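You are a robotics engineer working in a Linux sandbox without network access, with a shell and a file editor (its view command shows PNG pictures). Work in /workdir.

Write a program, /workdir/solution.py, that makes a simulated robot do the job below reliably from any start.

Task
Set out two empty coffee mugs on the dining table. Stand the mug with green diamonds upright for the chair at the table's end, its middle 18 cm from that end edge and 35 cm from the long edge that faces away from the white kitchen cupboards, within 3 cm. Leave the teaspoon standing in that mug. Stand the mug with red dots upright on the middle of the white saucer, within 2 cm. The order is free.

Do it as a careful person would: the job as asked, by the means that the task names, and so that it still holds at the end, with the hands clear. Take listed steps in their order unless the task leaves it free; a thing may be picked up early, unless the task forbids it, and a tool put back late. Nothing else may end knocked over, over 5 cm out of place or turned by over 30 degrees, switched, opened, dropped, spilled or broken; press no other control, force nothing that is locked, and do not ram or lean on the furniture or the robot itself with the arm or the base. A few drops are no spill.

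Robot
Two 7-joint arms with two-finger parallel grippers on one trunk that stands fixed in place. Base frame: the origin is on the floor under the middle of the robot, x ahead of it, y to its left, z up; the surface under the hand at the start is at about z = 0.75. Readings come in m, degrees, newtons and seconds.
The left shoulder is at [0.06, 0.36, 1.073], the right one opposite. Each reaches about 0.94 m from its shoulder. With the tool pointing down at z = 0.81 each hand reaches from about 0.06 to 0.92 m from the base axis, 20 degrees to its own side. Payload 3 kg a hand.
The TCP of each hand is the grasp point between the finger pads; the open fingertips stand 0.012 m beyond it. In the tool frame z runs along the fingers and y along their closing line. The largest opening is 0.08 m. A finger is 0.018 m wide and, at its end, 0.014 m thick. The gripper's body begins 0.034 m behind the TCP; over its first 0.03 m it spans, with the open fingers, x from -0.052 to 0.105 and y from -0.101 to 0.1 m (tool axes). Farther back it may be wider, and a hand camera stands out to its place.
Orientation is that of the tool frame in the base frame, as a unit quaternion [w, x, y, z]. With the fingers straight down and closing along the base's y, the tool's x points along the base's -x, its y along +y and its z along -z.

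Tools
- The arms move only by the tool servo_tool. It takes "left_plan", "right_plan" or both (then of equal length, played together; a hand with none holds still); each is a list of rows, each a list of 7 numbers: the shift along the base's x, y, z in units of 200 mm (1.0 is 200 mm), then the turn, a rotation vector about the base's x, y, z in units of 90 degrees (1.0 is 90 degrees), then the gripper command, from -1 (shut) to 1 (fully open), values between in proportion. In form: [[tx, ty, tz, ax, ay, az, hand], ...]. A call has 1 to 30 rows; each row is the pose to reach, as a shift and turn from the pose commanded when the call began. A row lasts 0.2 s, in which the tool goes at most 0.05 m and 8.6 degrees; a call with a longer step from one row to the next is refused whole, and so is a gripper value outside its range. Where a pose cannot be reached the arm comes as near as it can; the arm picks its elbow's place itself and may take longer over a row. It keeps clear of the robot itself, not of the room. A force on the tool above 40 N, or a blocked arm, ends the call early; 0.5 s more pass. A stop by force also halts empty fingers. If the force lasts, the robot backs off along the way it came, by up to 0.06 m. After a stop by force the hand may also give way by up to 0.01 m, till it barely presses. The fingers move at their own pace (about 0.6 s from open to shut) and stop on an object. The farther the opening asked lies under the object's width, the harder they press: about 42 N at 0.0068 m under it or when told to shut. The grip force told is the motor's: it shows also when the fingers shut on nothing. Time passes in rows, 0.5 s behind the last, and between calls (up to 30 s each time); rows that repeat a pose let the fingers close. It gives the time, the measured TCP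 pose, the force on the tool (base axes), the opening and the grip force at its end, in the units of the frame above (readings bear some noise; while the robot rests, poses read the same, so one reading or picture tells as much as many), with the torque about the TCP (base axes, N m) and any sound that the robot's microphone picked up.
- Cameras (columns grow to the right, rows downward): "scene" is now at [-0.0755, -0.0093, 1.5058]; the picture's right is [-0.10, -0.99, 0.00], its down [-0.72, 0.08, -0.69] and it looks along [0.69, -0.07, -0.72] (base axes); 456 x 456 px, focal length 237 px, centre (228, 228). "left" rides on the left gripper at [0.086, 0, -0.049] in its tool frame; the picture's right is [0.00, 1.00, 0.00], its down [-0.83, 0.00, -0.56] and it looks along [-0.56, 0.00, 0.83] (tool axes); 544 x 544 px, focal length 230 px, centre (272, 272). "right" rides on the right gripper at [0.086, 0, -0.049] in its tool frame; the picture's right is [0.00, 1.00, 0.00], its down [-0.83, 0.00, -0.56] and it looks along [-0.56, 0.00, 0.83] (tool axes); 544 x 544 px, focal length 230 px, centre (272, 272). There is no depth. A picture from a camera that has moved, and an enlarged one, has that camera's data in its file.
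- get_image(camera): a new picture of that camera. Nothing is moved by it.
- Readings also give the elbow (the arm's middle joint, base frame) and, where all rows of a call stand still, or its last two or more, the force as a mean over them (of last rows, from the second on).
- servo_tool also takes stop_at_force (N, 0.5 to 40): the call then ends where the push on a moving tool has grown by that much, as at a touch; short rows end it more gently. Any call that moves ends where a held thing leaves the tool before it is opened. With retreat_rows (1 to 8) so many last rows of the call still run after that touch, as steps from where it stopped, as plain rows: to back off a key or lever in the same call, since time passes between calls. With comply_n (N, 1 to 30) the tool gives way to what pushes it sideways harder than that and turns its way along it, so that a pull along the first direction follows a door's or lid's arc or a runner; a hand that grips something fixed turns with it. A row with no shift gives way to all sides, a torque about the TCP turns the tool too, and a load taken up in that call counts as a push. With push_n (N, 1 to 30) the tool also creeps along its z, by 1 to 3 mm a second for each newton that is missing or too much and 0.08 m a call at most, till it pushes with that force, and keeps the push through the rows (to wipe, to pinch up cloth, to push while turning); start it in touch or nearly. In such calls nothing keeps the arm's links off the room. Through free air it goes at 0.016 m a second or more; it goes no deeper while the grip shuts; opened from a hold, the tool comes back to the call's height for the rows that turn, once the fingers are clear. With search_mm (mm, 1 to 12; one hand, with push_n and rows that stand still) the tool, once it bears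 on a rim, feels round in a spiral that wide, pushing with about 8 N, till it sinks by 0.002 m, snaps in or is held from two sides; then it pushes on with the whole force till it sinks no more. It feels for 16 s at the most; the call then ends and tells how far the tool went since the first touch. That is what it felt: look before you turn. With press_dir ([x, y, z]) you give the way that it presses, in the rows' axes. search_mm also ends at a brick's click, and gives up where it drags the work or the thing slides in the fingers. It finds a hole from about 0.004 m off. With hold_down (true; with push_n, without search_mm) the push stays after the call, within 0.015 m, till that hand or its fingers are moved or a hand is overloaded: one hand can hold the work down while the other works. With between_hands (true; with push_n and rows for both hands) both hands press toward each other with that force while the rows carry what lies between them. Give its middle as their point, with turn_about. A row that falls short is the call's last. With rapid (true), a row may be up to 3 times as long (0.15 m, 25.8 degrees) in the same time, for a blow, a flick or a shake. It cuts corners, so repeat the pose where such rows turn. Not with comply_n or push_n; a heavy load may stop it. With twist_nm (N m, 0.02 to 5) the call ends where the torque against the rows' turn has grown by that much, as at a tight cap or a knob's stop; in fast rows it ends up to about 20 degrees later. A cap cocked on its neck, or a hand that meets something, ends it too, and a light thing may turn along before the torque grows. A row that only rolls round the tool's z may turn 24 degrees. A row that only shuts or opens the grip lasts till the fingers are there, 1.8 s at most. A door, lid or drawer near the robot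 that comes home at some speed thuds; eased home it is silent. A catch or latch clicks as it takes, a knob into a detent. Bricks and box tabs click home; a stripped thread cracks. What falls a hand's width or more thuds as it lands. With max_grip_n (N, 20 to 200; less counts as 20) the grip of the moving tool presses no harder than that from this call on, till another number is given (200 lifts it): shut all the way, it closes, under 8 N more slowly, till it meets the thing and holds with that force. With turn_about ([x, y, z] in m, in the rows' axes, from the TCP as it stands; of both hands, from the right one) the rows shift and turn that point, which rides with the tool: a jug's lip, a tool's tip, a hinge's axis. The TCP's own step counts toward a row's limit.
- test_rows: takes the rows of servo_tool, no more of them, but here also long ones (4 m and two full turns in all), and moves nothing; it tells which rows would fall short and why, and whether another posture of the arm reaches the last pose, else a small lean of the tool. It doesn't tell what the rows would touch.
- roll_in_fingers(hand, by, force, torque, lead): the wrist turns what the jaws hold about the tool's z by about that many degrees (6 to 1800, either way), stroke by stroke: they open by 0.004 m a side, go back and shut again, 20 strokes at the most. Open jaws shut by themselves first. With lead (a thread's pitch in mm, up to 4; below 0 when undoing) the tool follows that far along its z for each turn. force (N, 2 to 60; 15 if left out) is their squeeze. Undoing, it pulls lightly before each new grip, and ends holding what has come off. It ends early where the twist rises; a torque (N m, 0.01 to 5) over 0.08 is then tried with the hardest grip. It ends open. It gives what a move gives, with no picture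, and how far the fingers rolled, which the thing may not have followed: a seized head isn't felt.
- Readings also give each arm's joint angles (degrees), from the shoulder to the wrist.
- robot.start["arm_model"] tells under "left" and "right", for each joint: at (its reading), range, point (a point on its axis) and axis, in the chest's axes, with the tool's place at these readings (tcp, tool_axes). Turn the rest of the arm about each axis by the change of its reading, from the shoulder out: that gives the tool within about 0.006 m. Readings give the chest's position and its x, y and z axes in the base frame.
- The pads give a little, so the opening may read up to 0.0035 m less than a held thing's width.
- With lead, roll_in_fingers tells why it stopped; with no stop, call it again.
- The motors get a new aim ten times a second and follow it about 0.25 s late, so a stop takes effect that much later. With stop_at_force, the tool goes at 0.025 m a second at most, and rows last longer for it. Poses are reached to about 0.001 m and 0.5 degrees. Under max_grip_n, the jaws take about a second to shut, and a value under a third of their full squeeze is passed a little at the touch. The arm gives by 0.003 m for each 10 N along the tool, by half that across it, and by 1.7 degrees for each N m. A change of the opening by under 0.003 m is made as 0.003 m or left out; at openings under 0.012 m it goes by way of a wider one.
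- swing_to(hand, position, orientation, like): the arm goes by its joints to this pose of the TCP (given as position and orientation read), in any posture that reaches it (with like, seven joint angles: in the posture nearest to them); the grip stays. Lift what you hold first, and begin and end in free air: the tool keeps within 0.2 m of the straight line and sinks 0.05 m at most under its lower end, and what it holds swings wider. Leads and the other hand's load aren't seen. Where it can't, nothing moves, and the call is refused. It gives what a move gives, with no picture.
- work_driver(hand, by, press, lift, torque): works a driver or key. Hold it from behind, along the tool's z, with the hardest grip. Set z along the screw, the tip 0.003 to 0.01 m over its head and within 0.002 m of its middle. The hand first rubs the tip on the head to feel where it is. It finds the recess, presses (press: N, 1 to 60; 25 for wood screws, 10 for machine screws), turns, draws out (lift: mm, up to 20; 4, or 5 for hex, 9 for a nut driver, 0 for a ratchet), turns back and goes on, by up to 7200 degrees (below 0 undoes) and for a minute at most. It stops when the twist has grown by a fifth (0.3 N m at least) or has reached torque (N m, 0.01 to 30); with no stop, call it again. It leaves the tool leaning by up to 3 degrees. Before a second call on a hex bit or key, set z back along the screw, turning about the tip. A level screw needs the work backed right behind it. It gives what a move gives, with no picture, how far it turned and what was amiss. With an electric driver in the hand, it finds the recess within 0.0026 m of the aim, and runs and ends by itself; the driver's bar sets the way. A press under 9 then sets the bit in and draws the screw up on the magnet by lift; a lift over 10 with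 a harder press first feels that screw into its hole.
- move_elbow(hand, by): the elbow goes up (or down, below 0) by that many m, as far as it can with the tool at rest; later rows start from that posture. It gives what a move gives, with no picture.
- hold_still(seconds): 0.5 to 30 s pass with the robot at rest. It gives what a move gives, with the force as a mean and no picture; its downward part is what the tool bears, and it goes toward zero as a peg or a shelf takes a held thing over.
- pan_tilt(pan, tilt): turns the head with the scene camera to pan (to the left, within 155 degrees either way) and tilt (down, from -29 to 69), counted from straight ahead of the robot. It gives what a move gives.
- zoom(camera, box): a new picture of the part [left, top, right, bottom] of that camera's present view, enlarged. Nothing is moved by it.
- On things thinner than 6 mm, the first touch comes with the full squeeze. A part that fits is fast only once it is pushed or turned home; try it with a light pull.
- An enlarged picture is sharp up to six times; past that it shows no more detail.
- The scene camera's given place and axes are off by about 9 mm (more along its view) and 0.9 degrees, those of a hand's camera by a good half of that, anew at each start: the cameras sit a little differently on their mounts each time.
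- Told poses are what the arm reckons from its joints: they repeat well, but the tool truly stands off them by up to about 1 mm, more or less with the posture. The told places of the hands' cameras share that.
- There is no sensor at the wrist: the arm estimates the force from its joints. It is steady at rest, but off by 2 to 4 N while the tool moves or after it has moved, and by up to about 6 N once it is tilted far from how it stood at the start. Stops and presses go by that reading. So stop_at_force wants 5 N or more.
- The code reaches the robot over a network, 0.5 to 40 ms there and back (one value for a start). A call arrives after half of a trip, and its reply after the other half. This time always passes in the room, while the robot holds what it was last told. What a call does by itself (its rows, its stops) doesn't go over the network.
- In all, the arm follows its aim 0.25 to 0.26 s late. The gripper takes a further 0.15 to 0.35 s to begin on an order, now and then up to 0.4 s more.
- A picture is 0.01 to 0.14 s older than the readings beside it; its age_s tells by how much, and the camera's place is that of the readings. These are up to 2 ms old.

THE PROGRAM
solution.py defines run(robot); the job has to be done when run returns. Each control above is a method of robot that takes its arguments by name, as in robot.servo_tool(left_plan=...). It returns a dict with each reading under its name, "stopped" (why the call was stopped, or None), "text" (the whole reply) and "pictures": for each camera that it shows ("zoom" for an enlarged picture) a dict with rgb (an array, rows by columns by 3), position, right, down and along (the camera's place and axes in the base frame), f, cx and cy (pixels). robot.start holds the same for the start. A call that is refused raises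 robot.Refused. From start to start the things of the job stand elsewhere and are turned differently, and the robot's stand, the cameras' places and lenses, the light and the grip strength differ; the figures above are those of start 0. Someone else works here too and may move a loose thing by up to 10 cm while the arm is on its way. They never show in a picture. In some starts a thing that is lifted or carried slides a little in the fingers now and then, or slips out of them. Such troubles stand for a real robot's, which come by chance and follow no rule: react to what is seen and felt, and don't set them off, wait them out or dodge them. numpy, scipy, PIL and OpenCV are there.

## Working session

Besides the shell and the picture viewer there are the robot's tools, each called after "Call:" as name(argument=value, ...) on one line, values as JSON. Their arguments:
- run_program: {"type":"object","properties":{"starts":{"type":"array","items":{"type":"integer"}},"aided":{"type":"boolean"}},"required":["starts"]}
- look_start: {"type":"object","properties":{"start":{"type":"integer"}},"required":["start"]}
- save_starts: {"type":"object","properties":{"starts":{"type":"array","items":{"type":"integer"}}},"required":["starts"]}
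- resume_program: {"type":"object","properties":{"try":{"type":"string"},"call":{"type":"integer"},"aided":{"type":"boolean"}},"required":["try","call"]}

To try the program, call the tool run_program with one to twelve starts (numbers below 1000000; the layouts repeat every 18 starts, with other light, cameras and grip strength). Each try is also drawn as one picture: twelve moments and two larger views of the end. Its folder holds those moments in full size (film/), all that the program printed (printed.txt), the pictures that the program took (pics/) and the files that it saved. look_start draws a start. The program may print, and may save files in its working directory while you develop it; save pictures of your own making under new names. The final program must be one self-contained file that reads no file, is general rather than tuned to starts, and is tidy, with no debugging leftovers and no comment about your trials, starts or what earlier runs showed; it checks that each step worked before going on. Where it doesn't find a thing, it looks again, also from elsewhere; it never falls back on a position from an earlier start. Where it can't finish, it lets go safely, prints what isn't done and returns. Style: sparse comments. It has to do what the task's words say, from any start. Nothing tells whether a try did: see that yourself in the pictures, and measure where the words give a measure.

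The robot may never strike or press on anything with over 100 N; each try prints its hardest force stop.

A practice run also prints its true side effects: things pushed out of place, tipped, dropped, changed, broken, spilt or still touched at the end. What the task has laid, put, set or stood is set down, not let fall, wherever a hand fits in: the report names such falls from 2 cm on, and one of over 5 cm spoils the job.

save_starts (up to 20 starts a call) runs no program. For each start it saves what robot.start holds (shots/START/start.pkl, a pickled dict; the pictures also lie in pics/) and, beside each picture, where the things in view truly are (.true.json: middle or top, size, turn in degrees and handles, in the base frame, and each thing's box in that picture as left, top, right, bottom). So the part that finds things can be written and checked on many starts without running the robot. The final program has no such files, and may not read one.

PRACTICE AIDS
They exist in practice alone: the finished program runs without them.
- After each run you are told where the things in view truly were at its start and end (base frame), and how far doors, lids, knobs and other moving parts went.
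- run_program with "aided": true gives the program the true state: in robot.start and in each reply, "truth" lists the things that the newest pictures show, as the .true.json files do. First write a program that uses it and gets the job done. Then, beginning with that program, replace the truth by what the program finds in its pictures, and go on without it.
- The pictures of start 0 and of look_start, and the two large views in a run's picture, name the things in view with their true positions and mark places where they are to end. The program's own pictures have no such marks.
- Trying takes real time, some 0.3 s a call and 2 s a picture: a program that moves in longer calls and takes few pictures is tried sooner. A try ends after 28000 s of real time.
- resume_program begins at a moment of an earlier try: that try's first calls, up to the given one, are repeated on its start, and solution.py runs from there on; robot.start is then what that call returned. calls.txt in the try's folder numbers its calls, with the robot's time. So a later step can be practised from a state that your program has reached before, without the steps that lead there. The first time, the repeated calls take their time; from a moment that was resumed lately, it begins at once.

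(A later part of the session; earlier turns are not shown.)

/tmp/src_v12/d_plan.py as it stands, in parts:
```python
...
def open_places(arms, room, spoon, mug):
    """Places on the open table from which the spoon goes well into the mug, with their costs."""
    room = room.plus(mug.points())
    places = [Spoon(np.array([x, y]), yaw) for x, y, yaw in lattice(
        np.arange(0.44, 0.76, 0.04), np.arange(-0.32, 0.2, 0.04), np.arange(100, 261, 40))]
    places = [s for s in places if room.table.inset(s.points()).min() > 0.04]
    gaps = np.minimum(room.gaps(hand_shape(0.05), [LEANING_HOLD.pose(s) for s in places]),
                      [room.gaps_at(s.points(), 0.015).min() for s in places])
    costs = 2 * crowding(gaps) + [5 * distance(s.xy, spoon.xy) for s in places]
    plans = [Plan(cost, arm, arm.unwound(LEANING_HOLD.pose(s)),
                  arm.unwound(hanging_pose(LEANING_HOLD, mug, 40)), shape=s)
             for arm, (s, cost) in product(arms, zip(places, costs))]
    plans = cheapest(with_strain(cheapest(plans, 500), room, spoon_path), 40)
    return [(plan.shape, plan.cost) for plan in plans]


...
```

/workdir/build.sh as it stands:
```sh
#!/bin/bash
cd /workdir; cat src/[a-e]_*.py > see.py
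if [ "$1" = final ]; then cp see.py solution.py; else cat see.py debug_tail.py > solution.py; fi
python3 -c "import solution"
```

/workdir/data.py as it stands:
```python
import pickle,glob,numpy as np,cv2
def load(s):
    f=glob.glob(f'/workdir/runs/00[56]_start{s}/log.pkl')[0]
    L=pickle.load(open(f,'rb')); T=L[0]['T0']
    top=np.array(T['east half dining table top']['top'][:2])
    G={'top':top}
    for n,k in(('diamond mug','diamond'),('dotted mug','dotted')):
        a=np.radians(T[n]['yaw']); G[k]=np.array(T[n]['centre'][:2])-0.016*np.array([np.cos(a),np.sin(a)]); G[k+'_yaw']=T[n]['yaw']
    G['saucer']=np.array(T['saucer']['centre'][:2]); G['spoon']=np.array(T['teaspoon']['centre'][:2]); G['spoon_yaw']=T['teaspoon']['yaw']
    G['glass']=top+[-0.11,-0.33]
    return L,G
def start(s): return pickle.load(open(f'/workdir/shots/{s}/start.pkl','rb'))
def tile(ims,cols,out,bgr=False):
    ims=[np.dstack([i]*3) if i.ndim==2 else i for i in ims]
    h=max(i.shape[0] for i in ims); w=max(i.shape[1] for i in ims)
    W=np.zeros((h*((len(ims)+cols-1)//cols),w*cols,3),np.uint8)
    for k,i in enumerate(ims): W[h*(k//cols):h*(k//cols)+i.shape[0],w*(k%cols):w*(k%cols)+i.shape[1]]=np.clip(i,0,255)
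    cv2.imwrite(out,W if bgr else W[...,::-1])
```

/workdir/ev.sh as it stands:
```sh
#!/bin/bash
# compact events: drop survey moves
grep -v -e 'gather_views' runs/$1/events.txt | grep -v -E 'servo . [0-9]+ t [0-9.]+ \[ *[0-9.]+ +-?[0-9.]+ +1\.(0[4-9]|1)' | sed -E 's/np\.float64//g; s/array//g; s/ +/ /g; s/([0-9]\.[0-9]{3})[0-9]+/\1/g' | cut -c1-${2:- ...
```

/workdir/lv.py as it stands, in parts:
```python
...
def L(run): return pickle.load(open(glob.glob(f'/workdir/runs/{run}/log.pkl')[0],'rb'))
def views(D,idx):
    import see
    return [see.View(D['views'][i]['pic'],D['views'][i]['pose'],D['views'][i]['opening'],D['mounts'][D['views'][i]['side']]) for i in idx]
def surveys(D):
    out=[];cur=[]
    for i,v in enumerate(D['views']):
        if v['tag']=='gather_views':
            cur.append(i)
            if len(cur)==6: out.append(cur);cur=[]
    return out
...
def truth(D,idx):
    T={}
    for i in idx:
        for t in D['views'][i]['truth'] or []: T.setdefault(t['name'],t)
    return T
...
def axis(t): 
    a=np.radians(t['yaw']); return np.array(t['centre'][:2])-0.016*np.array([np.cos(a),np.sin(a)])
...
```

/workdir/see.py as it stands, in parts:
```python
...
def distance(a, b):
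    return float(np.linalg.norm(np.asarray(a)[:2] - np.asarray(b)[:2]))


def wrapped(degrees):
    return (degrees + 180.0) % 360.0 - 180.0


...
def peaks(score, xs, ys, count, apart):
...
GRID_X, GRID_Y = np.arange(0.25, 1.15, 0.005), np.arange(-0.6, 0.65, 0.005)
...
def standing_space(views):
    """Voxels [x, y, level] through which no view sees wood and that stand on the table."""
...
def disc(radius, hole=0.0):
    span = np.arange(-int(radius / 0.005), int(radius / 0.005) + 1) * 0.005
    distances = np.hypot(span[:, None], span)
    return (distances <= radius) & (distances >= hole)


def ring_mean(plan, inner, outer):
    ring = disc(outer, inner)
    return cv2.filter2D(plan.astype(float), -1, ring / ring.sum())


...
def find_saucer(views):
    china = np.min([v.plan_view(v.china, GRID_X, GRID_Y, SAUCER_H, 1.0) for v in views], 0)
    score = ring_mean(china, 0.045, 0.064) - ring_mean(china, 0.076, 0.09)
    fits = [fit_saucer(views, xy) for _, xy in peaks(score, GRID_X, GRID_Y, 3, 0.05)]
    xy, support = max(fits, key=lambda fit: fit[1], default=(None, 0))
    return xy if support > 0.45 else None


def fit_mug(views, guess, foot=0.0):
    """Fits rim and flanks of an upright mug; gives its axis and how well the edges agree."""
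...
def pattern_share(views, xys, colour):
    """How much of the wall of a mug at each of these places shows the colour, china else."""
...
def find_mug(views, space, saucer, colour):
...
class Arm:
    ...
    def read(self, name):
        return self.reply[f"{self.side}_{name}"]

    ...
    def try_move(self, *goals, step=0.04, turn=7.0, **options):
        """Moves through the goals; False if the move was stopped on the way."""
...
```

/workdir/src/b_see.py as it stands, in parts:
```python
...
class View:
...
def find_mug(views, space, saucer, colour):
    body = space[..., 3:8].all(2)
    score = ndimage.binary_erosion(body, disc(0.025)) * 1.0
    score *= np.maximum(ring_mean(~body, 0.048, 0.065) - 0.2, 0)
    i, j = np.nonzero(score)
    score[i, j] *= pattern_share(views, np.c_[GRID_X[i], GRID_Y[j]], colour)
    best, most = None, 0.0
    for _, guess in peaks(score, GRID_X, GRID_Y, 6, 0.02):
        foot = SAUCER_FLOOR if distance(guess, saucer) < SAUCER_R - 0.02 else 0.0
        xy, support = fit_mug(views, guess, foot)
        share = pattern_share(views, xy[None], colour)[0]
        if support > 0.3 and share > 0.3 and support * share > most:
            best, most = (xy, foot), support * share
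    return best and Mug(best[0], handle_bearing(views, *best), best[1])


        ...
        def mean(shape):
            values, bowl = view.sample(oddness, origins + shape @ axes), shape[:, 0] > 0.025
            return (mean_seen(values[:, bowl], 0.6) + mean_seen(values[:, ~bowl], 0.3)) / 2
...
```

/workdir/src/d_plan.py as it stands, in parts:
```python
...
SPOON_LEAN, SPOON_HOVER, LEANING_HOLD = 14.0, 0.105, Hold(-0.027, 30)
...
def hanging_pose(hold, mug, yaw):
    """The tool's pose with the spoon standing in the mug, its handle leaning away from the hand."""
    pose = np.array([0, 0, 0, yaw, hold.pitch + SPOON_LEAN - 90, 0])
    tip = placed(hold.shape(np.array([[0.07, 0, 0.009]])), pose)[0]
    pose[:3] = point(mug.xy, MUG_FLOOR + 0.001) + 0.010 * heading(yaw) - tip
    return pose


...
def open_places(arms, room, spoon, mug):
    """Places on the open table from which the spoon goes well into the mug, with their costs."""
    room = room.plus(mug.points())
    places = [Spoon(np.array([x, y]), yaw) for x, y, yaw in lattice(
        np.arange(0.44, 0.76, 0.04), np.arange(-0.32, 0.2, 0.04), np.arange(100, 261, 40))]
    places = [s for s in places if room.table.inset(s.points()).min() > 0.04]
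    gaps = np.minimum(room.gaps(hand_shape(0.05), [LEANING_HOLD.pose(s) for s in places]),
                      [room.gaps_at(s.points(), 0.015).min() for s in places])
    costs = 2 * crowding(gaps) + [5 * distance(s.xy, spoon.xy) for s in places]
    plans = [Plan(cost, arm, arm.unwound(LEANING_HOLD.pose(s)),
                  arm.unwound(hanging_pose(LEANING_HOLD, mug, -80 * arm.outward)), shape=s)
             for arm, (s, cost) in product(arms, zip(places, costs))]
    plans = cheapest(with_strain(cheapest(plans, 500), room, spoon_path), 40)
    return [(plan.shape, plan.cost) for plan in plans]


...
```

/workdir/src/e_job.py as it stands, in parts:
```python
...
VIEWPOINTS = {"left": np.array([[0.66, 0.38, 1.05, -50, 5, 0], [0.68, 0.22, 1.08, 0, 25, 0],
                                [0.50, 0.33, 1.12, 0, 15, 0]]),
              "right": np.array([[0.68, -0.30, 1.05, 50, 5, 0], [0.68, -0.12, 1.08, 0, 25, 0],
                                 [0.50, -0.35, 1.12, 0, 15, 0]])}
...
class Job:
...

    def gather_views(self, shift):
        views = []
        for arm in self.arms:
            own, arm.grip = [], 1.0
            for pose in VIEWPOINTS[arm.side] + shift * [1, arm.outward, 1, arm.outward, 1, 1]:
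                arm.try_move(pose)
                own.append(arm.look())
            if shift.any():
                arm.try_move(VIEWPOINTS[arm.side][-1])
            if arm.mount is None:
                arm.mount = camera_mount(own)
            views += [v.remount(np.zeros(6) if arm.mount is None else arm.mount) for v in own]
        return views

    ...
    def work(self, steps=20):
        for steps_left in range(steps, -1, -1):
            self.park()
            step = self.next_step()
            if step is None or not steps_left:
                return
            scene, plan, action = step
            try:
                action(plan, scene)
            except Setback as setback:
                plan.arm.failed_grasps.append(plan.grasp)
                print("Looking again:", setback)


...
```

Call:
run_program(starts=[18,21,27,31,7,14,15,16], aided=true)

```text
start 18: the program ran to its end; ended at 181 s after 99 calls; force stops 0; side effects: none; picture: runs/014_start18/film.png
truly, at the start (base frame, m): diamond mug middle [0.584, -0.192, 0.794], turned 0.0 degrees; east half dining table top top [0.96, 0.35, 0.75], turned -90.0 degrees; teaspoon middle [0.753, -0.03, 0.757], turned -77.0 degrees; dotted mug middle [0.67, 0.207, 0.794], turned 90.0 degrees; saucer middle [0.579, 0.038, 0.761], turned -63.0 degrees; kitchen scale tare button middle [0.814, 0.145, 0.769], slid to -0.0 (shut 0.0, open 0.002)
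truly, at the end (base frame, m): diamond mug middle [0.765, -0.169, 0.794], turned -2.0 degrees; east half dining table top top [0.96, 0.35, 0.75], turned -90.0 degrees; teaspoon middle [0.753, -0.03, 0.757], turned -77.0 degrees; dotted mug middle [0.584, 0.048, 0.802], turned 82.0 degrees; saucer middle [0.579, 0.038, 0.761], turned -63.0 degrees
truly, parts that move: kitchen scale tare button slides from 0 (shut) to 2 (open) mm: -0 at the start, -0 to -0 on the way, -0 at the end; candle lighter igniter slides from 0 (shut) to 3 (open) mm: -0 at the start, -0 to -0 on the way, -0 at the end; candle lighter gas slider slides from 0 (shut) to 12 (open) mm: 0 at the start, 0 to 0 on the way, 0 at the end; soda maker head slides from 0 (shut) to 52 (open) mm: 0.2 at the start, 0.2 to 0.2 on the way, 0.2 at the end; soda maker gas button slides from 0 (shut) to 8 (open) mm: -0 at the start, -0 to -0 on the way, -0 at the end
dotte 0l; diamo 0r; Giving up: no free way was found
Not done: the teaspoon in the diamond mug

start 21: the program ran to its end; ended at 228 s after 125 calls; force stops 0; side effects: none; picture: runs/014_start21/film.png
truly, at the start (base frame, m): diamond mug middle [0.663, -0.161, 0.794], turned 0.0 degrees; east half dining table top top [0.96, 0.3, 0.75], turned -90.0 degrees; teaspoon middle [0.77, -0.077, 0.757], turned 80.0 degrees; dotted mug middle [0.703, 0.086, 0.794], turned 90.0 degrees; saucer middle [0.483, 0.064, 0.761], turned 140.0 degrees; kitchen scale tare button middle [0.814, 0.095, 0.769], slid to -0.0 (shut 0.0, open 0.002); drinking glass middle [0.85, -0.03, 0.795], turned -90.0 degrees; kitchen scale middle [0.9, 0.15, 0.759], turned -90.0 degrees; soda maker head middle [1.044, -0.06, 1.047], slid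 to 0.0002 (shut 0.0, open 0.052); drinking glass middle [0.75, 0.45, 0.795], turned -90.0 degrees
truly, at the end (base frame, m): diamond mug middle [0.765, -0.218, 0.794], turned -4.0 degrees; east half dining table top top [0.96, 0.3, 0.75], turned -90.0 degrees; teaspoon middle [0.753, -0.187, 0.824], turned -92.0 degrees; dotted mug middle [0.489, 0.071, 0.802], turned 82.0 degrees; saucer middle [0.483, 0.064, 0.761], turned 140.0 degrees; drinking glass middle [0.75, 0.45, 0.795], turned -90.0 degrees
truly, parts that move: kitchen scale tare button slides from 0 (shut) to 2 (open) mm: -0 at the start, -0 to -0 on the way, -0 at the end; soda maker head slides from 0 (shut) to 52 (open) mm: 0.2 at the start, 0.2 to 0.2 on the way, 0.2 at the end; candle lighter gas slider slides from 0 (shut) to 12 (open) mm: 0 at the start, 0 to 0 on the way, 0 at the end; candle lighter igniter slides from 0 (shut) to 3 (open) mm: -0 at the start, -0 to -0 on the way, -0 at the end; soda maker gas button slides from 0 (shut) to 8 (open) mm: -0 at the start, -0 to -0 on the way, -0 at the end
dotte 0l; diamo 0r; slide 12r; stand 1r; Done.

start 27: the program ran to its end; ended at 504 s after 259 calls; force stops 0; side effects: none; picture: runs/014_start27/film.png
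truly, at the start (base frame, m): diamond mug middle [0.695, -0.079, 0.794], turned 0.0 degrees; east half dining table top top [1.01, 0.35, 0.75], turned -90.0 degrees; teaspoon middle [0.819, 0.002, 0.757], turned 77.0 degrees; dotted mug middle [0.754, 0.323, 0.794], turned 90.0 degrees; saucer middle [0.622, 0.091, 0.761], turned -28.0 degrees
truly, at the end (base frame, m): diamond mug middle [0.814, -0.176, 0.794], turned 2.0 degrees; east half dining table top top [1.01, 0.35, 0.75], turned -90.0 degrees; teaspoon middle [0.815, 0.001, 0.757], turned 74.0 degrees; dotted mug middle [0.623, 0.101, 0.802], turned 83.0 degrees; saucer middle [0.622, 0.091, 0.761], turned -28.0 degrees
truly, parts that move: candle lighter igniter slides from 0 (shut) to 3 (open) mm: -0 at the start, -0 to -0 on the way, -0 at the end; candle lighter gas slider slides from 0 (shut) to 12 (open) mm: 0 at the start, 0 to 0 on the way, 0 at the end; kitchen scale tare button slides from 0 (shut) to 2 (open) mm: -0 at the start, -0 to -0 on the way, -0 at the end; soda maker head slides from 0 (shut) to 52 (open) mm: 0.2 at the start, 0.2 to 0.2 on the way, 0.2 at the end; soda maker gas button slides from 0 (shut) to 8 (open) mm: -0 at the start, -0 to -0 on the way, -0 at the end
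dotte 0l; diamo 0r; slide 15r; slide 14r; slide 14r; slide 14r; stand 22r; Looking again: the right hand fell short of its goal
Giving up: no free way was found
Not done: the teaspoon in the diamond mug

start 31: the program ran to its end; ended at 377 s after 206 calls; force stops 0; side effects: none; picture: runs/014_start31/film.png
truly, at the start (base frame, m): diamond mug middle [0.574, -0.126, 0.794], turned 0.0 degrees; east half dining table top top [0.91, 0.35, 0.75], turned -90.0 degrees; teaspoon middle [0.7, 0.103, 0.757], turned 87.0 degrees; dotted mug middle [0.631, 0.262, 0.794], turned 90.0 degrees; saucer middle [0.481, 0.064, 0.761], turned -170.0 degrees; kitchen scale tare button middle [0.764, 0.145, 0.769], slid to -0.0 (shut 0.0, open 0.002); drinking glass middle [0.7, 0.5, 0.795], turned -90.0 degrees; kitchen scale middle [0.85, 0.2, 0.759], turned -90.0 degrees; drinking glass middle [0.8, 0.02, 0.795], turned -90.0 degrees; spruce mug middle [0.852, 0.466, 0.794], turned -120.0 degrees
truly, at the end (base frame, m): diamond mug middle [0.711, -0.173, 0.794], turned 3.0 degrees; east half dining table top top [0.91, 0.35, 0.75], turned -90.0 degrees; teaspoon middle [0.68, -0.148, 0.823], turned -69.0 degrees; dotted mug middle [0.485, 0.073, 0.802], turned 85.0 degrees; saucer middle [0.481, 0.064, 0.761], turned -170.0 degrees; drinking glass middle [0.7, 0.5, 0.795], turned -90.0 degrees
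truly, parts that move: kitchen scale tare button slides from 0 (shut) to 2 (open) mm: -0 at the start, -0 to -0 on the way, -0 at the end; soda maker head slides from 0 (shut) to 52 (open) mm: 0.2 at the start, 0.2 to 0.2 on the way, 0.2 at the end; soda maker gas button slides from 0 (shut) to 8 (open) mm: -0 at the start, -0 to -0 on the way, -0 at the end; candle lighter igniter slides from 0 (shut) to 3 (open) mm: -0 at the start, -0 to -0 on the way, -0 at the end; candle lighter gas slider slides from 0 (shut) to 12 (open) mm: 0 at the start, 0 to 0 on the way, 0 at the end
dotte 0l; diamo 0r; slide 11r; Looking again: the right hand fell short of its goal
slide 5l; stand 1l; Looking again: the left hand fell short of its goal
stand 2r; IMP a mug was not found standing; IMP a mug was not found standing; IMP a mug was not found standing; Giving up: a mug was not found standing
Not done: the teaspoon in the diamond mug

start 7: the program ran to its end; ended at 249 s after 144 calls; force stops 0; side effects: none; picture: runs/014_start7/film.png
truly, at the start (base frame, m): diamond mug middle [0.5, -0.09, 0.794], turned 0.0 degrees; east half dining table top top [1.01, 0.35, 0.75], turned -90.0 degrees; teaspoon middle [0.742, 0.056, 0.757], turned -91.0 degrees; dotted mug middle [0.763, 0.243, 0.794], turned 90.0 degrees; saucer middle [0.584, 0.142, 0.761], turned -55.0 degrees
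truly, at the end (base frame, m): diamond mug middle [0.816, -0.167, 0.794], turned 4.0 degrees; east half dining table top top [1.01, 0.35, 0.75], turned -90.0 degrees; teaspoon middle [0.804, -0.139, 0.823], turned -95.0 degrees; dotted mug middle [0.585, 0.153, 0.802], turned 84.0 degrees; saucer middle [0.584, 0.142, 0.761], turned -55.0 degrees
truly, parts that move: candle lighter igniter slides from 0 (shut) to 3 (open) mm: -0 at the start, -0 to -0 on the way, -0 at the end; candle lighter gas slider slides from 0 (shut) to 12 (open) mm: 0 at the start, 0 to 0 on the way, 0 at the end; kitchen scale tare button slides from 0 (shut) to 2 (open) mm: -0 at the start, -0 to -0 on the way, -0 at the end; soda maker head slides from 0 (shut) to 52 (open) mm: 0.2 at the start, 0.2 to 0.2 on the way, 0.2 at the end; soda maker gas button slides from 0 (shut) to 8 (open) mm: -0 at the start, -0 to -0 on the way, -0 at the end
dotte 0l; diamo 0r; Looking again: the mug is not where it was seen
diamo 2r; slide 1l; stand 0r; Done.

start 14: the program ran to its end; ended at 262 s after 153 calls; force stops 0; side effects: none; picture: runs/014_start14/film.png
truly, at the start (base frame, m): diamond mug middle [0.682, -0.16, 0.794], turned 0.0 degrees; east half dining table top top [0.96, 0.3, 0.75], turned -90.0 degrees; teaspoon middle [0.701, 0.088, 0.757], turned -135.0 degrees; dotted mug middle [0.72, 0.277, 0.794], turned 90.0 degrees; saucer middle [0.48, -0.103, 0.761], turned 95.0 degrees; kitchen scale tare button middle [0.814, 0.095, 0.769], slid to -0.0 (shut 0.0, open 0.002); drinking glass middle [0.85, -0.03, 0.795], turned -90.0 degrees; kitchen scale middle [0.9, 0.15, 0.759], turned -90.0 degrees; soda maker head middle [1.044, -0.06, 1.047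], slid to 0.0002 (shut 0.0, open 0.052); drinking glass middle [0.75, 0.45, 0.795], turned -90.0 degrees
truly, at the end (base frame, m): diamond mug middle [0.759, -0.217, 0.794], turned -3.0 degrees; east half dining table top top [0.96, 0.3, 0.75], turned -90.0 degrees; teaspoon middle [0.748, -0.187, 0.822], turned -107.0 degrees; dotted mug middle [0.482, -0.097, 0.802], turned 90.0 degrees; saucer middle [0.48, -0.103, 0.761], turned 95.0 degrees; drinking glass middle [0.75, 0.45, 0.795], turned -90.0 degrees; candle lighter igniter middle [0.749, 0.622, 0.889], slid to -0.0 (shut 0.0, open 0.003)
truly, parts that move: kitchen scale tare button slides from 0 (shut) to 2 (open) mm: -0 at the start, -0 to -0 on the way, -0 at the end; soda maker head slides from 0 (shut) to 52 (open) mm: 0.2 at the start, 0.2 to 0.2 on the way, 0.2 at the end; candle lighter gas slider slides from 0 (shut) to 12 (open) mm: 0 at the start, 0 to 0 on the way, 0 at the end; candle lighter igniter slides from 0 (shut) to 3 (open) mm: -0 at the start, -0 to -0 on the way, -0 at the end
dotte 0l; diamo 0r; dotte 0l; slide 1l; stand 0r; Done.

start 15: the program ran to its end; ended at 238 s after 143 calls; force stops 0; side effects: none; picture: runs/014_start15/film.png
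truly, at the start (base frame, m): diamond mug middle [0.57, -0.145, 0.794], turned 0.0 degrees; east half dining table top top [1.01, 0.25, 0.75], turned -90.0 degrees; teaspoon middle [0.761, -0.115, 0.757], turned 171.0 degrees; dotted mug middle [0.748, 0.154, 0.794], turned 90.0 degrees; saucer middle [0.571, 0.059, 0.761], turned 17.0 degrees; kitchen scale tare button middle [0.864, 0.045, 0.769], slid to -0.0 (shut 0.0, open 0.002); drinking glass middle [0.8, 0.4, 0.795], turned -90.0 degrees; kitchen scale middle [0.95, 0.1, 0.759], turned -90.0 degrees; drinking glass middle [0.9, -0.08, 0.795], turned -90.0 degrees
truly, at the end (base frame, m): diamond mug middle [0.809, -0.272, 0.794], turned 8.0 degrees; east half dining table top top [1.01, 0.25, 0.75], turned -90.0 degrees; teaspoon middle [0.796, -0.245, 0.823], turned -98.0 degrees; dotted mug middle [0.562, 0.068, 0.802], turned 98.0 degrees; saucer middle [0.571, 0.059, 0.761], turned 17.0 degrees
truly, parts that move: kitchen scale tare button slides from 0 (shut) to 2 (open) mm: -0 at the start, -0 to -0 on the way, -0 at the end; candle lighter igniter slides from 0 (shut) to 3 (open) mm: -0 at the start, -0 to -0 on the way, -0 at the end; candle lighter gas slider slides from 0 (shut) to 12 (open) mm: 0 at the start, 0 to 0 on the way, 0 at the end; soda maker head slides from 0 (shut) to 52 (open) mm: 0.2 at the start, 0.2 to 0.2 on the way, 0.2 at the end
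dotte 0l; Looking again: the mug is not where it was seen
dotte 0l; diamo 0r; slide 1r; stand 1r; Done.

start 16: the program ran to its end; ended at 242 s after 144 calls; force stops 0; side effects: none; picture: runs/014_start16/film.png
truly, at the start (base frame, m): diamond mug middle [0.623, -0.266, 0.794], turned 0.0 degrees; east half dining table top top [0.96, 0.25, 0.75], turned -90.0 degrees; teaspoon middle [0.718, -0.047, 0.757], turned 74.0 degrees; dotted mug middle [0.729, 0.11, 0.794], turned 90.0 degrees; saucer middle [0.502, 0.038, 0.761], turned 63.0 degrees; drinking glass middle [0.75, 0.4, 0.795], turned -90.0 degrees
truly, at the end (base frame, m): diamond mug middle [0.761, -0.27, 0.794], turned -6.0 degrees; east half dining table top top [0.96, 0.25, 0.75], turned -90.0 degrees; teaspoon middle [0.735, -0.239, 0.823], turned -58.0 degrees; dotted mug middle [0.498, 0.045, 0.802], turned 88.0 degrees; saucer middle [0.502, 0.038, 0.761], turned 63.0 degrees; drinking glass middle [0.75, 0.4, 0.795], turned -90.0 degrees
truly, parts that move: candle lighter igniter slides from 0 (shut) to 3 (open) mm: -0 at the start, -0 to -0 on the way, -0 at the end; candle lighter gas slider slides from 0 (shut) to 12 (open) mm: 0 at the start, 0 to 0 on the way, 0 at the end; kitchen scale tare button slides from 0 (shut) to 2 (open) mm: -0 at the start, -0 to -0 on the way, -0 at the end; soda maker head slides from 0 (shut) to 52 (open) mm: 0.2 at the start, 0.2 to 0.2 on the way, 0.2 at the end; soda maker gas button slides from 0 (shut) to 8 (open) mm: -0 at the start, -0 to -0 on the way, -0 at the end
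dotte 0l; Looking again: the mug is not where it was seen
dotte 0l; diamo 0r; slide 2l; stand 2r; Done.
```

```bash
cd /workdir && echo 18; ./ev.sh 014_start18 170 | grep -v servo | tail -22; echo; echo 27; ./ev.sh 014_start27 200 | awk '/STEP slide/{c++} c==1' | head -24;  ./ev.sh 014_start27 200 | awk '/STEP stand/{c++} c==1' | head -8
```

```text
18
look 15 right pick
fit_mug (([ 0.57 , -0.192]), 0.865) 0.0s
look 16 right pick
fit_mug (([ 0.569, -0.192]), 0.846) 0.0s
 elbow l [ 15. -11. -11. 121. -1. 85. 5.] [ 4. -11. -1. 121. 1. 85. 3.] [ 0.5 0.331 1.119 0.144 15.174 -0.212]
 elbow r [ 7. -12. -6. 122. -1. 84. 2.] [ 7. -12. -6. 122. -1. 84. 2.] [ 0.5 -0.349 1.12 -0.213 14.591 -0.143]
find_saucer ([0.58 , 0.041]) 0.1s
find_spoon Spoon(xy=([ 0.755, -0.032]), yaw=(284.25)) 2.6s
SURVEY 6 ['spoon'] lying 0.62 standing None err [ 3. -2.] [-1. 3.]
plan_spoon_into inf 0.0s
plan_spoon_aside inf 4.2s
find_saucer ([0.58 , 0.041]) 0.2s
find_spoon Spoon(xy=([ 0.755, -0.028]), yaw=(284.25)) 3.7s
SURVEY 12 ['spoon'] lying 0.66 standing None err [ 5. -4.] [-2. 5.]
plan_spoon_into inf 0.0s
plan_spoon_aside inf 4.5s
find_saucer ([0.58 , 0.041]) 0.2s
find_spoon Spoon(xy=([ 0.755, -0.027]), yaw=(284.25)) 4.6s
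SURVEY 18 ['spoon'] lying 0.7 standing None err [ 4. -4.] [-1. 4.]
plan_spoon_into inf 0.0s
plan_spoon_aside inf 3.5s
 elbow r [ 21. -12. -19. 122. -3. 85. 4.] [ 4. -11. -3. 122. 0. 85. 2.] [ 0.5 -0.349 1.12 0.099 14.947 0.129]

27
STEP slide_spoon
 servo r 15 t 125.7 [ 0.814 -0.028 0.869 30.634 -14.861 -0.138] w 0.0 F [-0.1, -0.8, 1.8] j [22 58 2 62 0 45 -8] 
look 23 right pick
fit_spoon (Spoon(xy=([0.82 , 0.005]), yaw=(75.0)), 0.553) 0.0s
 servo r 8 t 129.0 [ 0.816 -0.027 0.799 30.22 -15.091 0.333] w 0.0 F [-1.2, -0.7, 0.8] j [22 67 3 57 0 41 -7] 
look 24 right pick
fit_spoon (Spoon(xy=([0.82 , 0.005]), yaw=(75.0)), 0.510) 0.0s
 servo r 6 t 131.7 [ 0.816 -0.027 0.78 29.683 -14.835 -0.125] w 0.0 F [-0.9, 0.6, 0.5] j [22 69 2 55 0 41 -6] 
 servo r 13 t 134.3 [ 0.816 -0.026 0.77 30.18 -14.892 0.033] w 0.0 F [-0.3, -0.3, 1.2] j [22 71 2 53 -1 41 -7] stopped in row 11 (right hand): the force on the tool changed by as much as was asked; th
 servo r 15 t 137.8 [ 0.714 -0.06 0.764 90.311 -15.194 -0.123] w 0.0 F [2.4, 1.3, 4.7] j [ 3 56 24 87 -9 35 -68] 
 servo r 14 t 141.2 [ 0.617 -0.093 0.764 145.971 -15.048 -0.083] w 0.0 F [2.3, 1.2, 2.6] j [ -10 50 35 102 -21 45 -113] 
 servo r 8 t 143.3 [ 0.581 -0.136 0.764 175.024 -14.608 -0.056] w 0.0 F [0.0, 2.7, 4.1] j [ -15 47 38 110 -29 49 -136] 
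 elbow l [ 15. -12. -11. 122. -1. 84. 5.] [ 10. -11. -6. 122. -0. 84. 4.] [ 0.5 0.33 1.12 0.015 14.947 -0.114]
 servo r 10 t 146.7 [ 0.58 -0.137 0.999 174.798 -14.834 -0.016] w 0.0 F [-0.8, 0.9, 0.9] j [ -27 23 54 108 -12 71 -144] 
 elbow r [-60. -20. 54. 121. 14. 87. -12.] [ 2. -11. -0. 121. 0. 85. 1.] [ 0.501 -0.35 1.12 0.583 15.401 -0.037]
find_saucer ([0.621, 0.087]) 0.1s
find_spoon Spoon(xy=([0.817, 0.001]), yaw=(77.25)) 2.4s
SURVEY 6 ['spoon'] lying 0.66 standing None err [0. 2.] [-4. -3.]
plan_spoon_into inf 0.1s
plan_spoon_aside 14.1 right [ 0.814 -0.03 0.769 32.25 -15. 0. ] [ 0.581 -0.137 0.769 175. -15. 0. ] Touch(along=-0.035, turn=315, pitch=-15) lift 0.000 via [ 0.617 -0.093] 3.7s
STEP stand_spoon
 servo r 18 t 399.5 [ 0.805 -0.027 0.865 -103.569 17.865 0.005] w 0.028 F [1.4, -0.2, 0.9] j [ 26 60 -7 58 26 54 112] 
look 67 right pick
fit_spoon (Spoon(xy=([ 0.812, -0.001]), yaw=(75.75)), 0.569) 0.0s
 servo r 8 t 402.9 [ 0.805 -0.027 0.795 -104.146 17.956 -0.014] w 0.028 F [-0.3, 0.5, 1.0] j [ 25 68 -6 54 26 50 112] 
look 68 right pick
fit_spoon (Spoon(xy=([0.814, 0. ]), yaw=(76.5)), 0.472) 0.0s
 servo r 6 t 405.5 [ 0.808 -0.026 0.775 -103.569 17.865 0.005] w 0.028 F [-0.8, -0.4, 0.7] j [ 25 72 -6 50 26 50 112] 
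```

```bash
cd /workdir && ./ev.sh 014_start31 230 | awk '/STEP slide/{c++} c>=1' | grep -B3 -A1 -e SETBACK -e IMPASSE | grep -v -e find_saucer | cut -c1-230; python3 - <<'E'
from lv import *
for r in ('21','31','7','14','15','16'):
    D=L('014_start'+r); print(r,[ (t['tilt']) for idx in surveys(D) for t in [truth(D,idx).get('teaspoon')] if t], len(D['views']))
E
```

```text
 servo r 13 t 140.2 [ 0.706 0.097 0.777 -5.429 -14.833 0.013] w 0.0 F [0.2, 0.0, 5.3] j [ 38 63 -1 67 -14 40 52] stopped in row 10 (right hand): the force on the tool changed by as much as was asked; the 
 servo r 12 t 143.2 [ 0.656 0.016 0.771 39.239 -14.865 -0.053] w 0.0 F [0.7, 0.0, 1.7] j [ 18 49 14 99 -22 20 6] 
 servo r 12 t 146.1 [ 0.61 -0.061 0.764 83.029 -15.235 -0.131] w 0.0 F [1.6, 3.6, 4.8] j [ -9 48 34 112 -30 21 -42] 
SETBACK the right hand fell short of its goal
 servo r 10 t 148.7 [ 0.609 -0.062 0.998 82.813 -15.052 0.05 ] w 0.0 F [0.5, 0.6, 1.1] j [-27 24 57 114 -10 44 -50] 
--
plan_spoon_into 0.6 left [ 0.487 -0.145 0.765 -75.75 30. 0. ] [ 0.72 -0.173 0.856 0. -46. 0. ] Hold(along=-0.027, pitch=30) 0.4s
STEP stand_spoon
 servo l 16 t 258.1 [ 0.489 -0.09 0.983 -66.61 28.581 0.065] w 0.027 F [0.4, -1.0, -0.2] j [ 36 37 19 77 -18 96 -10] 
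SETBACK the left hand fell short of its goal
 servo l 1 t 258.9 [ 0.489 -0.09 1. -67.187 28.651 0.016] w 0.027 F [1.9, 1.5, 0.0] j [ 36 37 19 76 -18 98 -11] 
--
 servo r 8 t 315.1 [ 0.702 -0.182 0.902 120.306 -43.433 0.295] w 0.024 F [1.2, -1.4, -0.7] j [ -10 45 21 83 25 75 -124] 
 servo r 4 t 316.5 [ 0.702 -0.181 1.001 120.246 -43.283 0.258] w 0.024 F [2.0, -0.2, -1.1] j [ -12 38 23 80 26 83 -119] 
IMPASSE a mug was not found standing
 servo l 12 t 339.6 [ 0.58 0.34 1.02 -75.323 -7.242 0.376] w 0.079 F [0.7, 1.5, 2.1] j [ 19 -2 -18 130 8 50 -80] 
 servo r 12 t 349.0 [ 0.6 -0.26 1.02 75.081 -6.904 -0.242] w 0.08 F [-0.3, 0.3, 0.4] j [ -2 2 11 125 8 50 -71] 
IMPASSE a mug was not found standing
IMPASSE a mug was not found standing
 elbow l [ 17. -11. -12. 121. -1. 85. 5.] [ 4. -11. -0. 121. 1. 85. 3.] [ 0.501 0.328 1.122 -0.129 15.061 0.099]
21 [0, 0, 0, 0, 77] 40
31 [0, 0, 0, 13, 13, 13, 13, 75, 75, 75] 72
7 [0, 0, 0, 0, 5, 76] 48
14 [0, 0, 0, 0, 13, 74] 49
15 [0, 0, 0, 0, 0, 76] 48
16 [0, 0, 0, 0, 5, 78] 48
```

```bash
cd /workdir && cp -r src /tmp/src_slide && cp /tmp/src_v12/* src/ && sed -i 's/slide_spoon/lay_spoon_aside/' debug_tail.py && ./build.sh && cat > /tmp/t2.py <<'E'
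import sys; sys.path.insert(0,'/workdir')
from lv import *; from see import *
np.set_printoptions(precision=3,suppress=True,linewidth=200)
D=L('014_start31'); S=surveys(D); 
for idx in (S[-4],S[-3],S[-3]+S[-2]):
    V=views(D,idx); T=truth(D,idx); sp=standing_space(V); sa=find_saucer(V)
    for n,c,foot in(('diamond mug','green',0),('dotted mug','red',.008)):
        a=axis(T[n]); i,j=np.rint((a-[.25,-.6])/.005).astype(int)
        body = sp[..., 3:8].all(2)
        print(n,a,find_mug(V,sp,sa,c),fit_mug(V,a,foot),pattern_share(V,a[None],c),ndimage.binary_erosion(body, disc(0.025))[i-2:i+3,j-2:j+3].sum(),ring_mean(~body, 0.048, 0.065)[i,j])
V=views(D,S[-3])
tile([D['views'][i]['pic']['rgb'] for i in S[-3]],3,'/tmp/m.png')
E
python3 /tmp/t2.py
```

```text
diamond mug [ 0.695 -0.174] Mug(xy=array([ 0.693, -0.173]), handle=np.float64(4.0), foot=0.0) (array([ 0.693, -0.173]), 0.8480511722928807) [0.868] 25 0.9957627118644068
dotted mug [0.484 0.057] Mug(xy=array([0.481, 0.058]), handle=np.float64(84.0), foot=0.008) (array([0.481, 0.058]), 0.6594906215684202) [0.955] 25 0.5423728813559322
diamond mug [ 0.695 -0.174] None (array([ 0.693, -0.173]), 0.8442062783202264) [0.872] 0 0.9957627118644066
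dotted mug [0.484 0.057] Mug(xy=array([0.482, 0.058]), handle=np.float64(84.0), foot=0.008) (array([0.482, 0.058]), 0.6493823920220265) [0.949] 25 0.5381355932203391
diamond mug [ 0.695 -0.174] None (array([ 0.694, -0.173]), 0.879569949114285) [0.911] 0 0.9957627118644068
dotted mug [0.484 0.057] Mug(xy=array([0.483, 0.059]), handle=np.float64(84.0), foot=0.008) (array([0.482, 0.058]), 0.7369905671991452) [0.958] 25 0.6652542372881354
```

View /tmp/m.png

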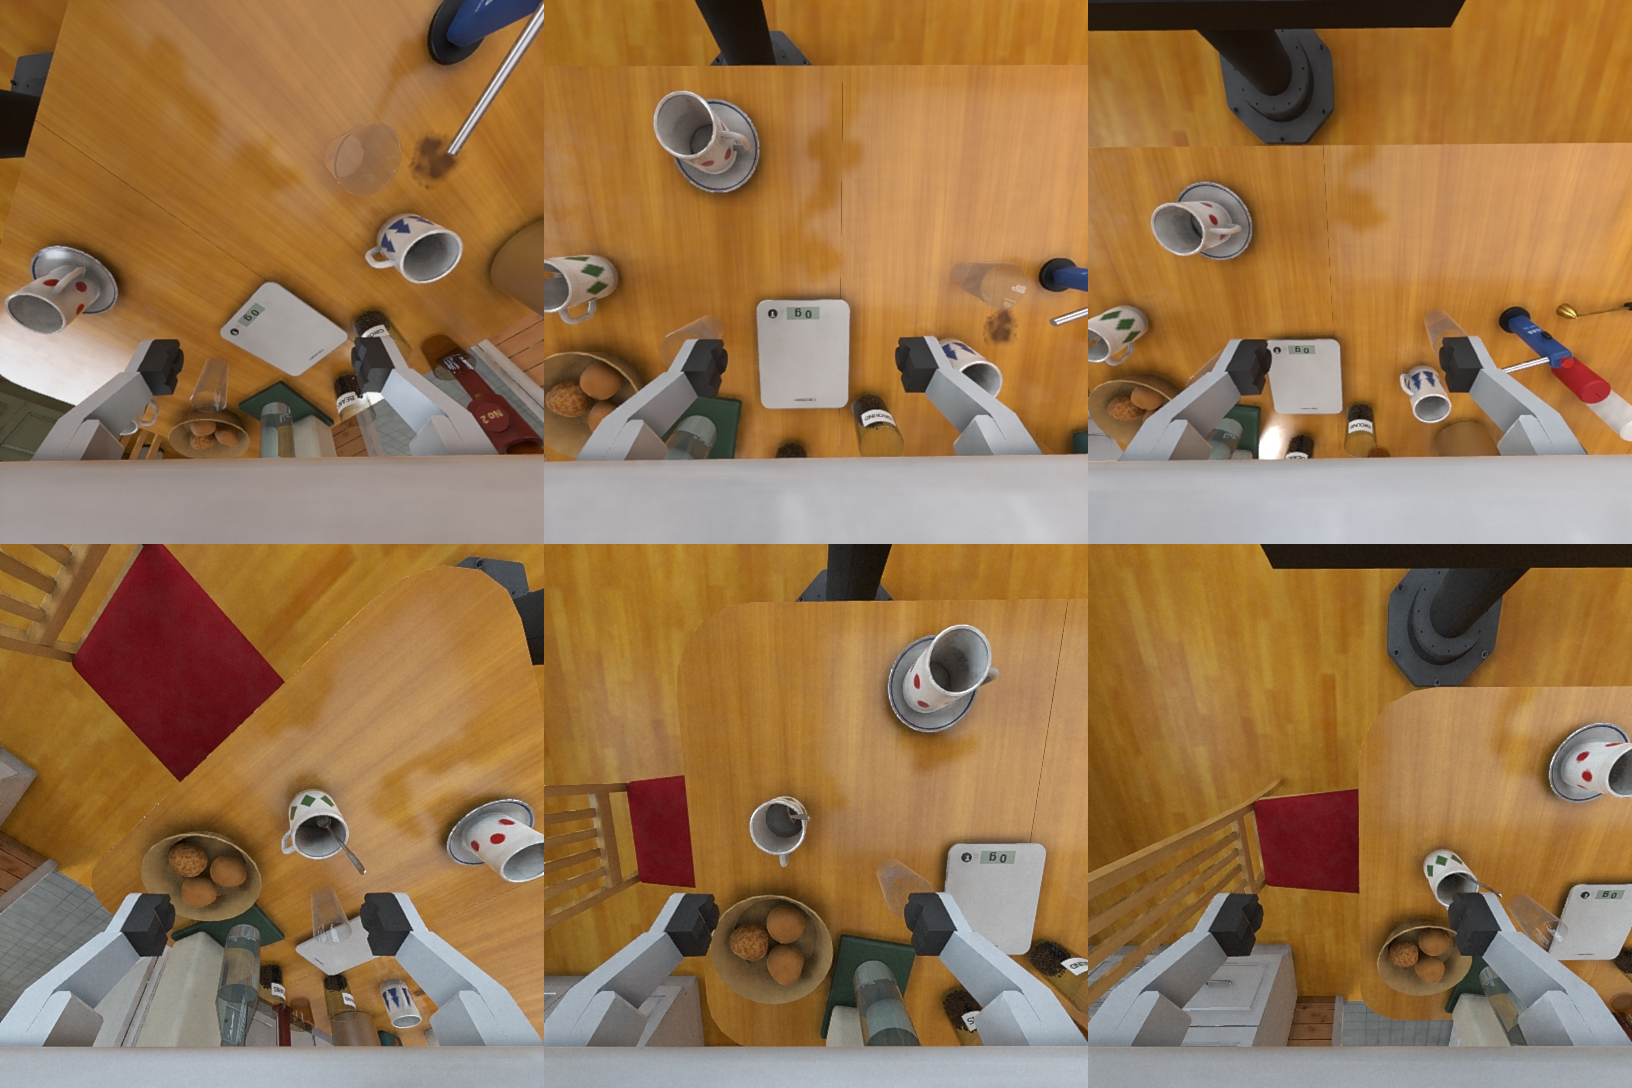

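```bash
cd /workdir && python3 - <<'E'
def sub(path, a, b):
    s=open(path).read(); assert s.count(a)==1, (path,a,s.count(a)); open(path,'w').write(s.replace(a,b))
sub('src/b_see.py','''    body = space[..., 3:8].all(2)
    score = ndimage.binary_erosion(body, disc(0.025)) * 1.0
    score *= np.maximum(ring_mean(~body, 0.048, 0.065) - 0.2, 0)
''','''    body = space[..., 3:8].mean(2)
    score = (np.maximum(ring_mean(body, 0.0, 0.03) - 0.6, 0)
             * np.maximum(0.8 - ring_mean(body, 0.048, 0.065), 0))
''')
sub('src/d_plan.py','hanging_pose(LEANING_HOLD, mug, 40)','hanging_pose(LEANING_HOLD, mug, -80 * arm.outward)')
sub('src/e_job.py','''            scene, plan, action = step
            try:
''','''            scene, plan, action = step
            self.make_way(plan.arm)
            try:
''')
sub('src/e_job.py','''    def gather_views(self, shift):''','''    def make_way(self, busy):
        for arm in self.arms:
            if arm is not busy:
                arm.try_move(VIEWPOINTS[arm.side][-1] + [-0.05, 0.2 * arm.outward, 0.03, 0, 0, 0])

    def gather_views(self, shift):''')
E
./build.sh; cat > t_all.py <<'E'
import sys,time
from lv import *; from see import *
from multiprocessing import Pool
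np.set_printoptions(precision=1,suppress=True,linewidth=200)
def one(f):
    r=f.split('/')[-2]; D=L(r); out=[]; n=0; E=[]
    for k,idx in enumerate(surveys(D)):
        T=truth(D,idx)
        if not T: continue
        V=views(D,idx); sp=standing_space(V); sa=find_saucer(V); n+=1
        if sa is None: out.append(f'{r} {k} no saucer'); continue
        for nm,c in(('diamond mug','green'),('dotted mug','red')):
            m=find_mug(V,sp,sa,c)
            if m is None: out.append(f'{r} {k} {nm} none'); continue
            if nm not in T: continue
            e=distance(m.xy,axis(T[nm])); h=abs(wrapped(m.handle-T[nm]['yaw'])); E.append((e*1e3,h))
            if e>0.007 or h>20: out.append(f'{r} {k} {nm} err {e*1e3:.0f} handle {h:.0f}')
    return n,out,E
if __name__=='__main__':
    with Pool(2) as p: R=p.map(one,sorted(glob.glob(f'/workdir/runs/{sys.argv[1]}/log.pkl')),1)
    print(sum(r[0] for r in R),'surveys'); print('\n'.join(x for r in R for x in r[1]))
    E=np.vstack([r[2] for r in R if r[2]]); print(np.percentile(E,[50,90,99,100],axis=0).T)
E
time python3 t_all.py '01[0-24]*'
```

```text
136 surveys
011_start6 1 dotted mug none
011_start6 2 dotted mug none
011_start6 3 dotted mug none
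012_start11 1 dotted mug none
012_start11 2 dotted mug none
012_start11 3 dotted mug none
012_start11 4 dotted mug none
014_start15 1 dotted mug err 8 handle 2
[[ 2.2  4.3  6.8  8.5]
 [ 1.   3.   6.  10. ]]
real	2m51.194s
user	5m13.132s
sys	0m13.292s
```

```bash
cd /workdir && cat > /tmp/t2.py <<'E'
import sys; sys.path.insert(0,'/workdir')
from lv import *; from see import *
np.set_printoptions(precision=3,suppress=True,linewidth=200)
o=[]
for r,k in(('011_start6',1),('012_start11',1),('014_start15',1)):
    D=L(r); idx=surveys(D)[k]
    V=views(D,idx); T=truth(D,idx); space=standing_space(V); sa=find_saucer(V)
    a=axis(T['dotted mug']); body = space[..., 3:8].mean(2)
    score = (np.maximum(ring_mean(body, 0.0, 0.03) - 0.6, 0)* np.maximum(0.8 - ring_mean(body, 0.048, 0.065), 0))
    i,j=np.rint((a-[.25,-.6])/.005).astype(int)
    print(r,a,sa,ring_mean(body,0,.03)[i,j],ring_mean(body,.048,.065)[i,j],pattern_share(V,a[None],'red'),fit_mug(V,a,.008))
    i, j = np.nonzero(score)
    score[i, j] *= pattern_share(V, np.c_[GRID_X[i], GRID_Y[j]], 'red')
    print([(g,round(score[ij],3)) for ij,g in peaks(score, GRID_X, GRID_Y, 6, 0.02)])
    im=cv2.applyColorMap((body*255).astype(np.uint8),cv2.COLORMAP_JET); cv2.circle(im,(int((a[1]+.6)/.005),int((a[0]-.25)/.005)),8,(255,255,255),1)
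    o.append(cv2.resize(im[::-1,::-1],None,fx=2,fy=2,interpolation=cv2.INTER_NEAREST))
tile(o,3,'/tmp/m.png',True)
E
python3 /tmp/t2.py
```

```text
011_start6 [0.497 0.256] [0.5   0.263] 0.9999999999999997 0.6491525423728812 [0.917] (array([0.498, 0.257]), 0.5305708619624662)
[(array([0.485, 0.235]), np.float64(0.14)), (array([0.47, 0.25]), np.float64(0.111)), (array([0.485, 0.295]), np.float64(0.111)), (array([0.505, 0.235]), np.float64(0.108)), (array([0.53, 0.28]), np.float64(0.1)), (array([0.505, 0.295]), np.float64(0.077))]
012_start11 [0.526 0.003] [0.522 0.013] 0.9999999999999998 0.7703389830508474 [0.932] (array([0.523, 0.006]), 0.7098261319471796)
[(array([0.53, 0.04]), np.float64(0.125)), (array([ 0.51 , -0.025]), np.float64(0.114)), (array([0.55, 0.03]), np.float64(0.11)), (array([0.505, 0.035]), np.float64(0.102)), (array([ 0.53, -0.02]), np.float64(0.095)), (array([ 0.495, -0.01 ]), np.float64(0.093))]
014_start15 [0.791 0.213] [0.568 0.063] 0.9999999999999997 0.20169491525423733 [0.827] (array([0.784, 0.213]), 0.2863403602997895)
[(array([0.79, 0.21]), np.float64(0.191)), (array([0.795, 0.23 ]), np.float64(0.128)), (array([0.81, 0.21]), np.float64(0.089)), (array([0.8 , 0.19]), np.float64(0.069)), (array([0.775, 0.225]), np.float64(0.063)), (array([0.815, 0.23 ]), np.float64(0.054))]
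```

View /tmp/m.png

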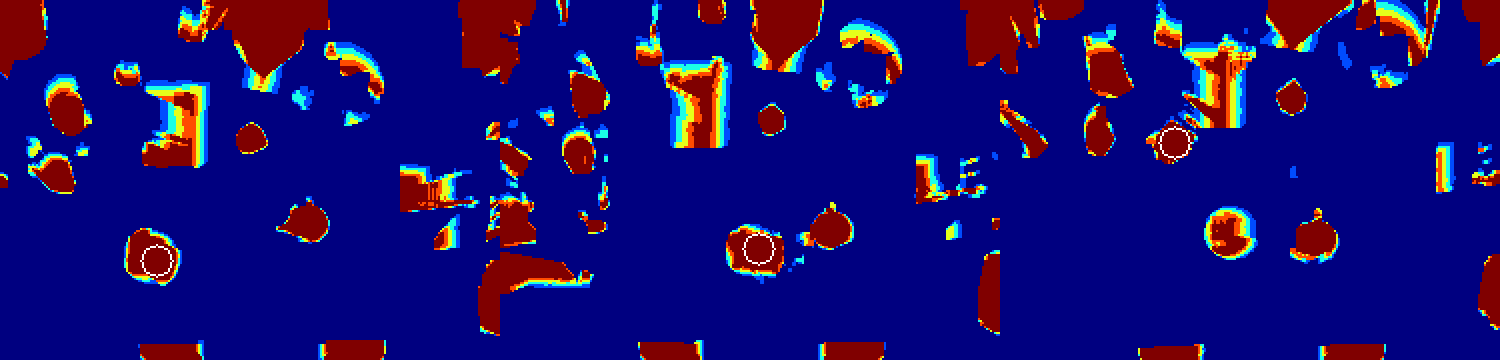

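```bash
cd /workdir && python3 - <<'E'
def sub(path, a, b):
    s=open(path).read(); assert s.count(a)==1, (path,a,s.count(a)); open(path,'w').write(s.replace(a,b))
sub('src/b_see.py','''    score = (np.maximum(ring_mean(body, 0.0, 0.03) - 0.6, 0)
             * np.maximum(0.8 - ring_mean(body, 0.048, 0.065), 0))
''','''    score = np.maximum(ring_mean(body, 0.0, 0.036) - 0.65, 0) * (2 - ring_mean(body, 0.048, 0.065))
''')
sub('src/b_see.py','''    for _, guess in peaks(score, GRID_X, GRID_Y, 6, 0.02):
''','''    for guess in [saucer] + [xy for _, xy in peaks(score, GRID_X, GRID_Y, 7, 0.02)]:
''')
E
./build.sh; time python3 t_all.py '01[0-24]*'
```

```text
136 surveys

[[ 2.1  4.   6.3  7. ]
 [ 1.   2.   6.  10. ]]
real	3m2.933s
user	5m37.742s
sys	0m11.706s
```

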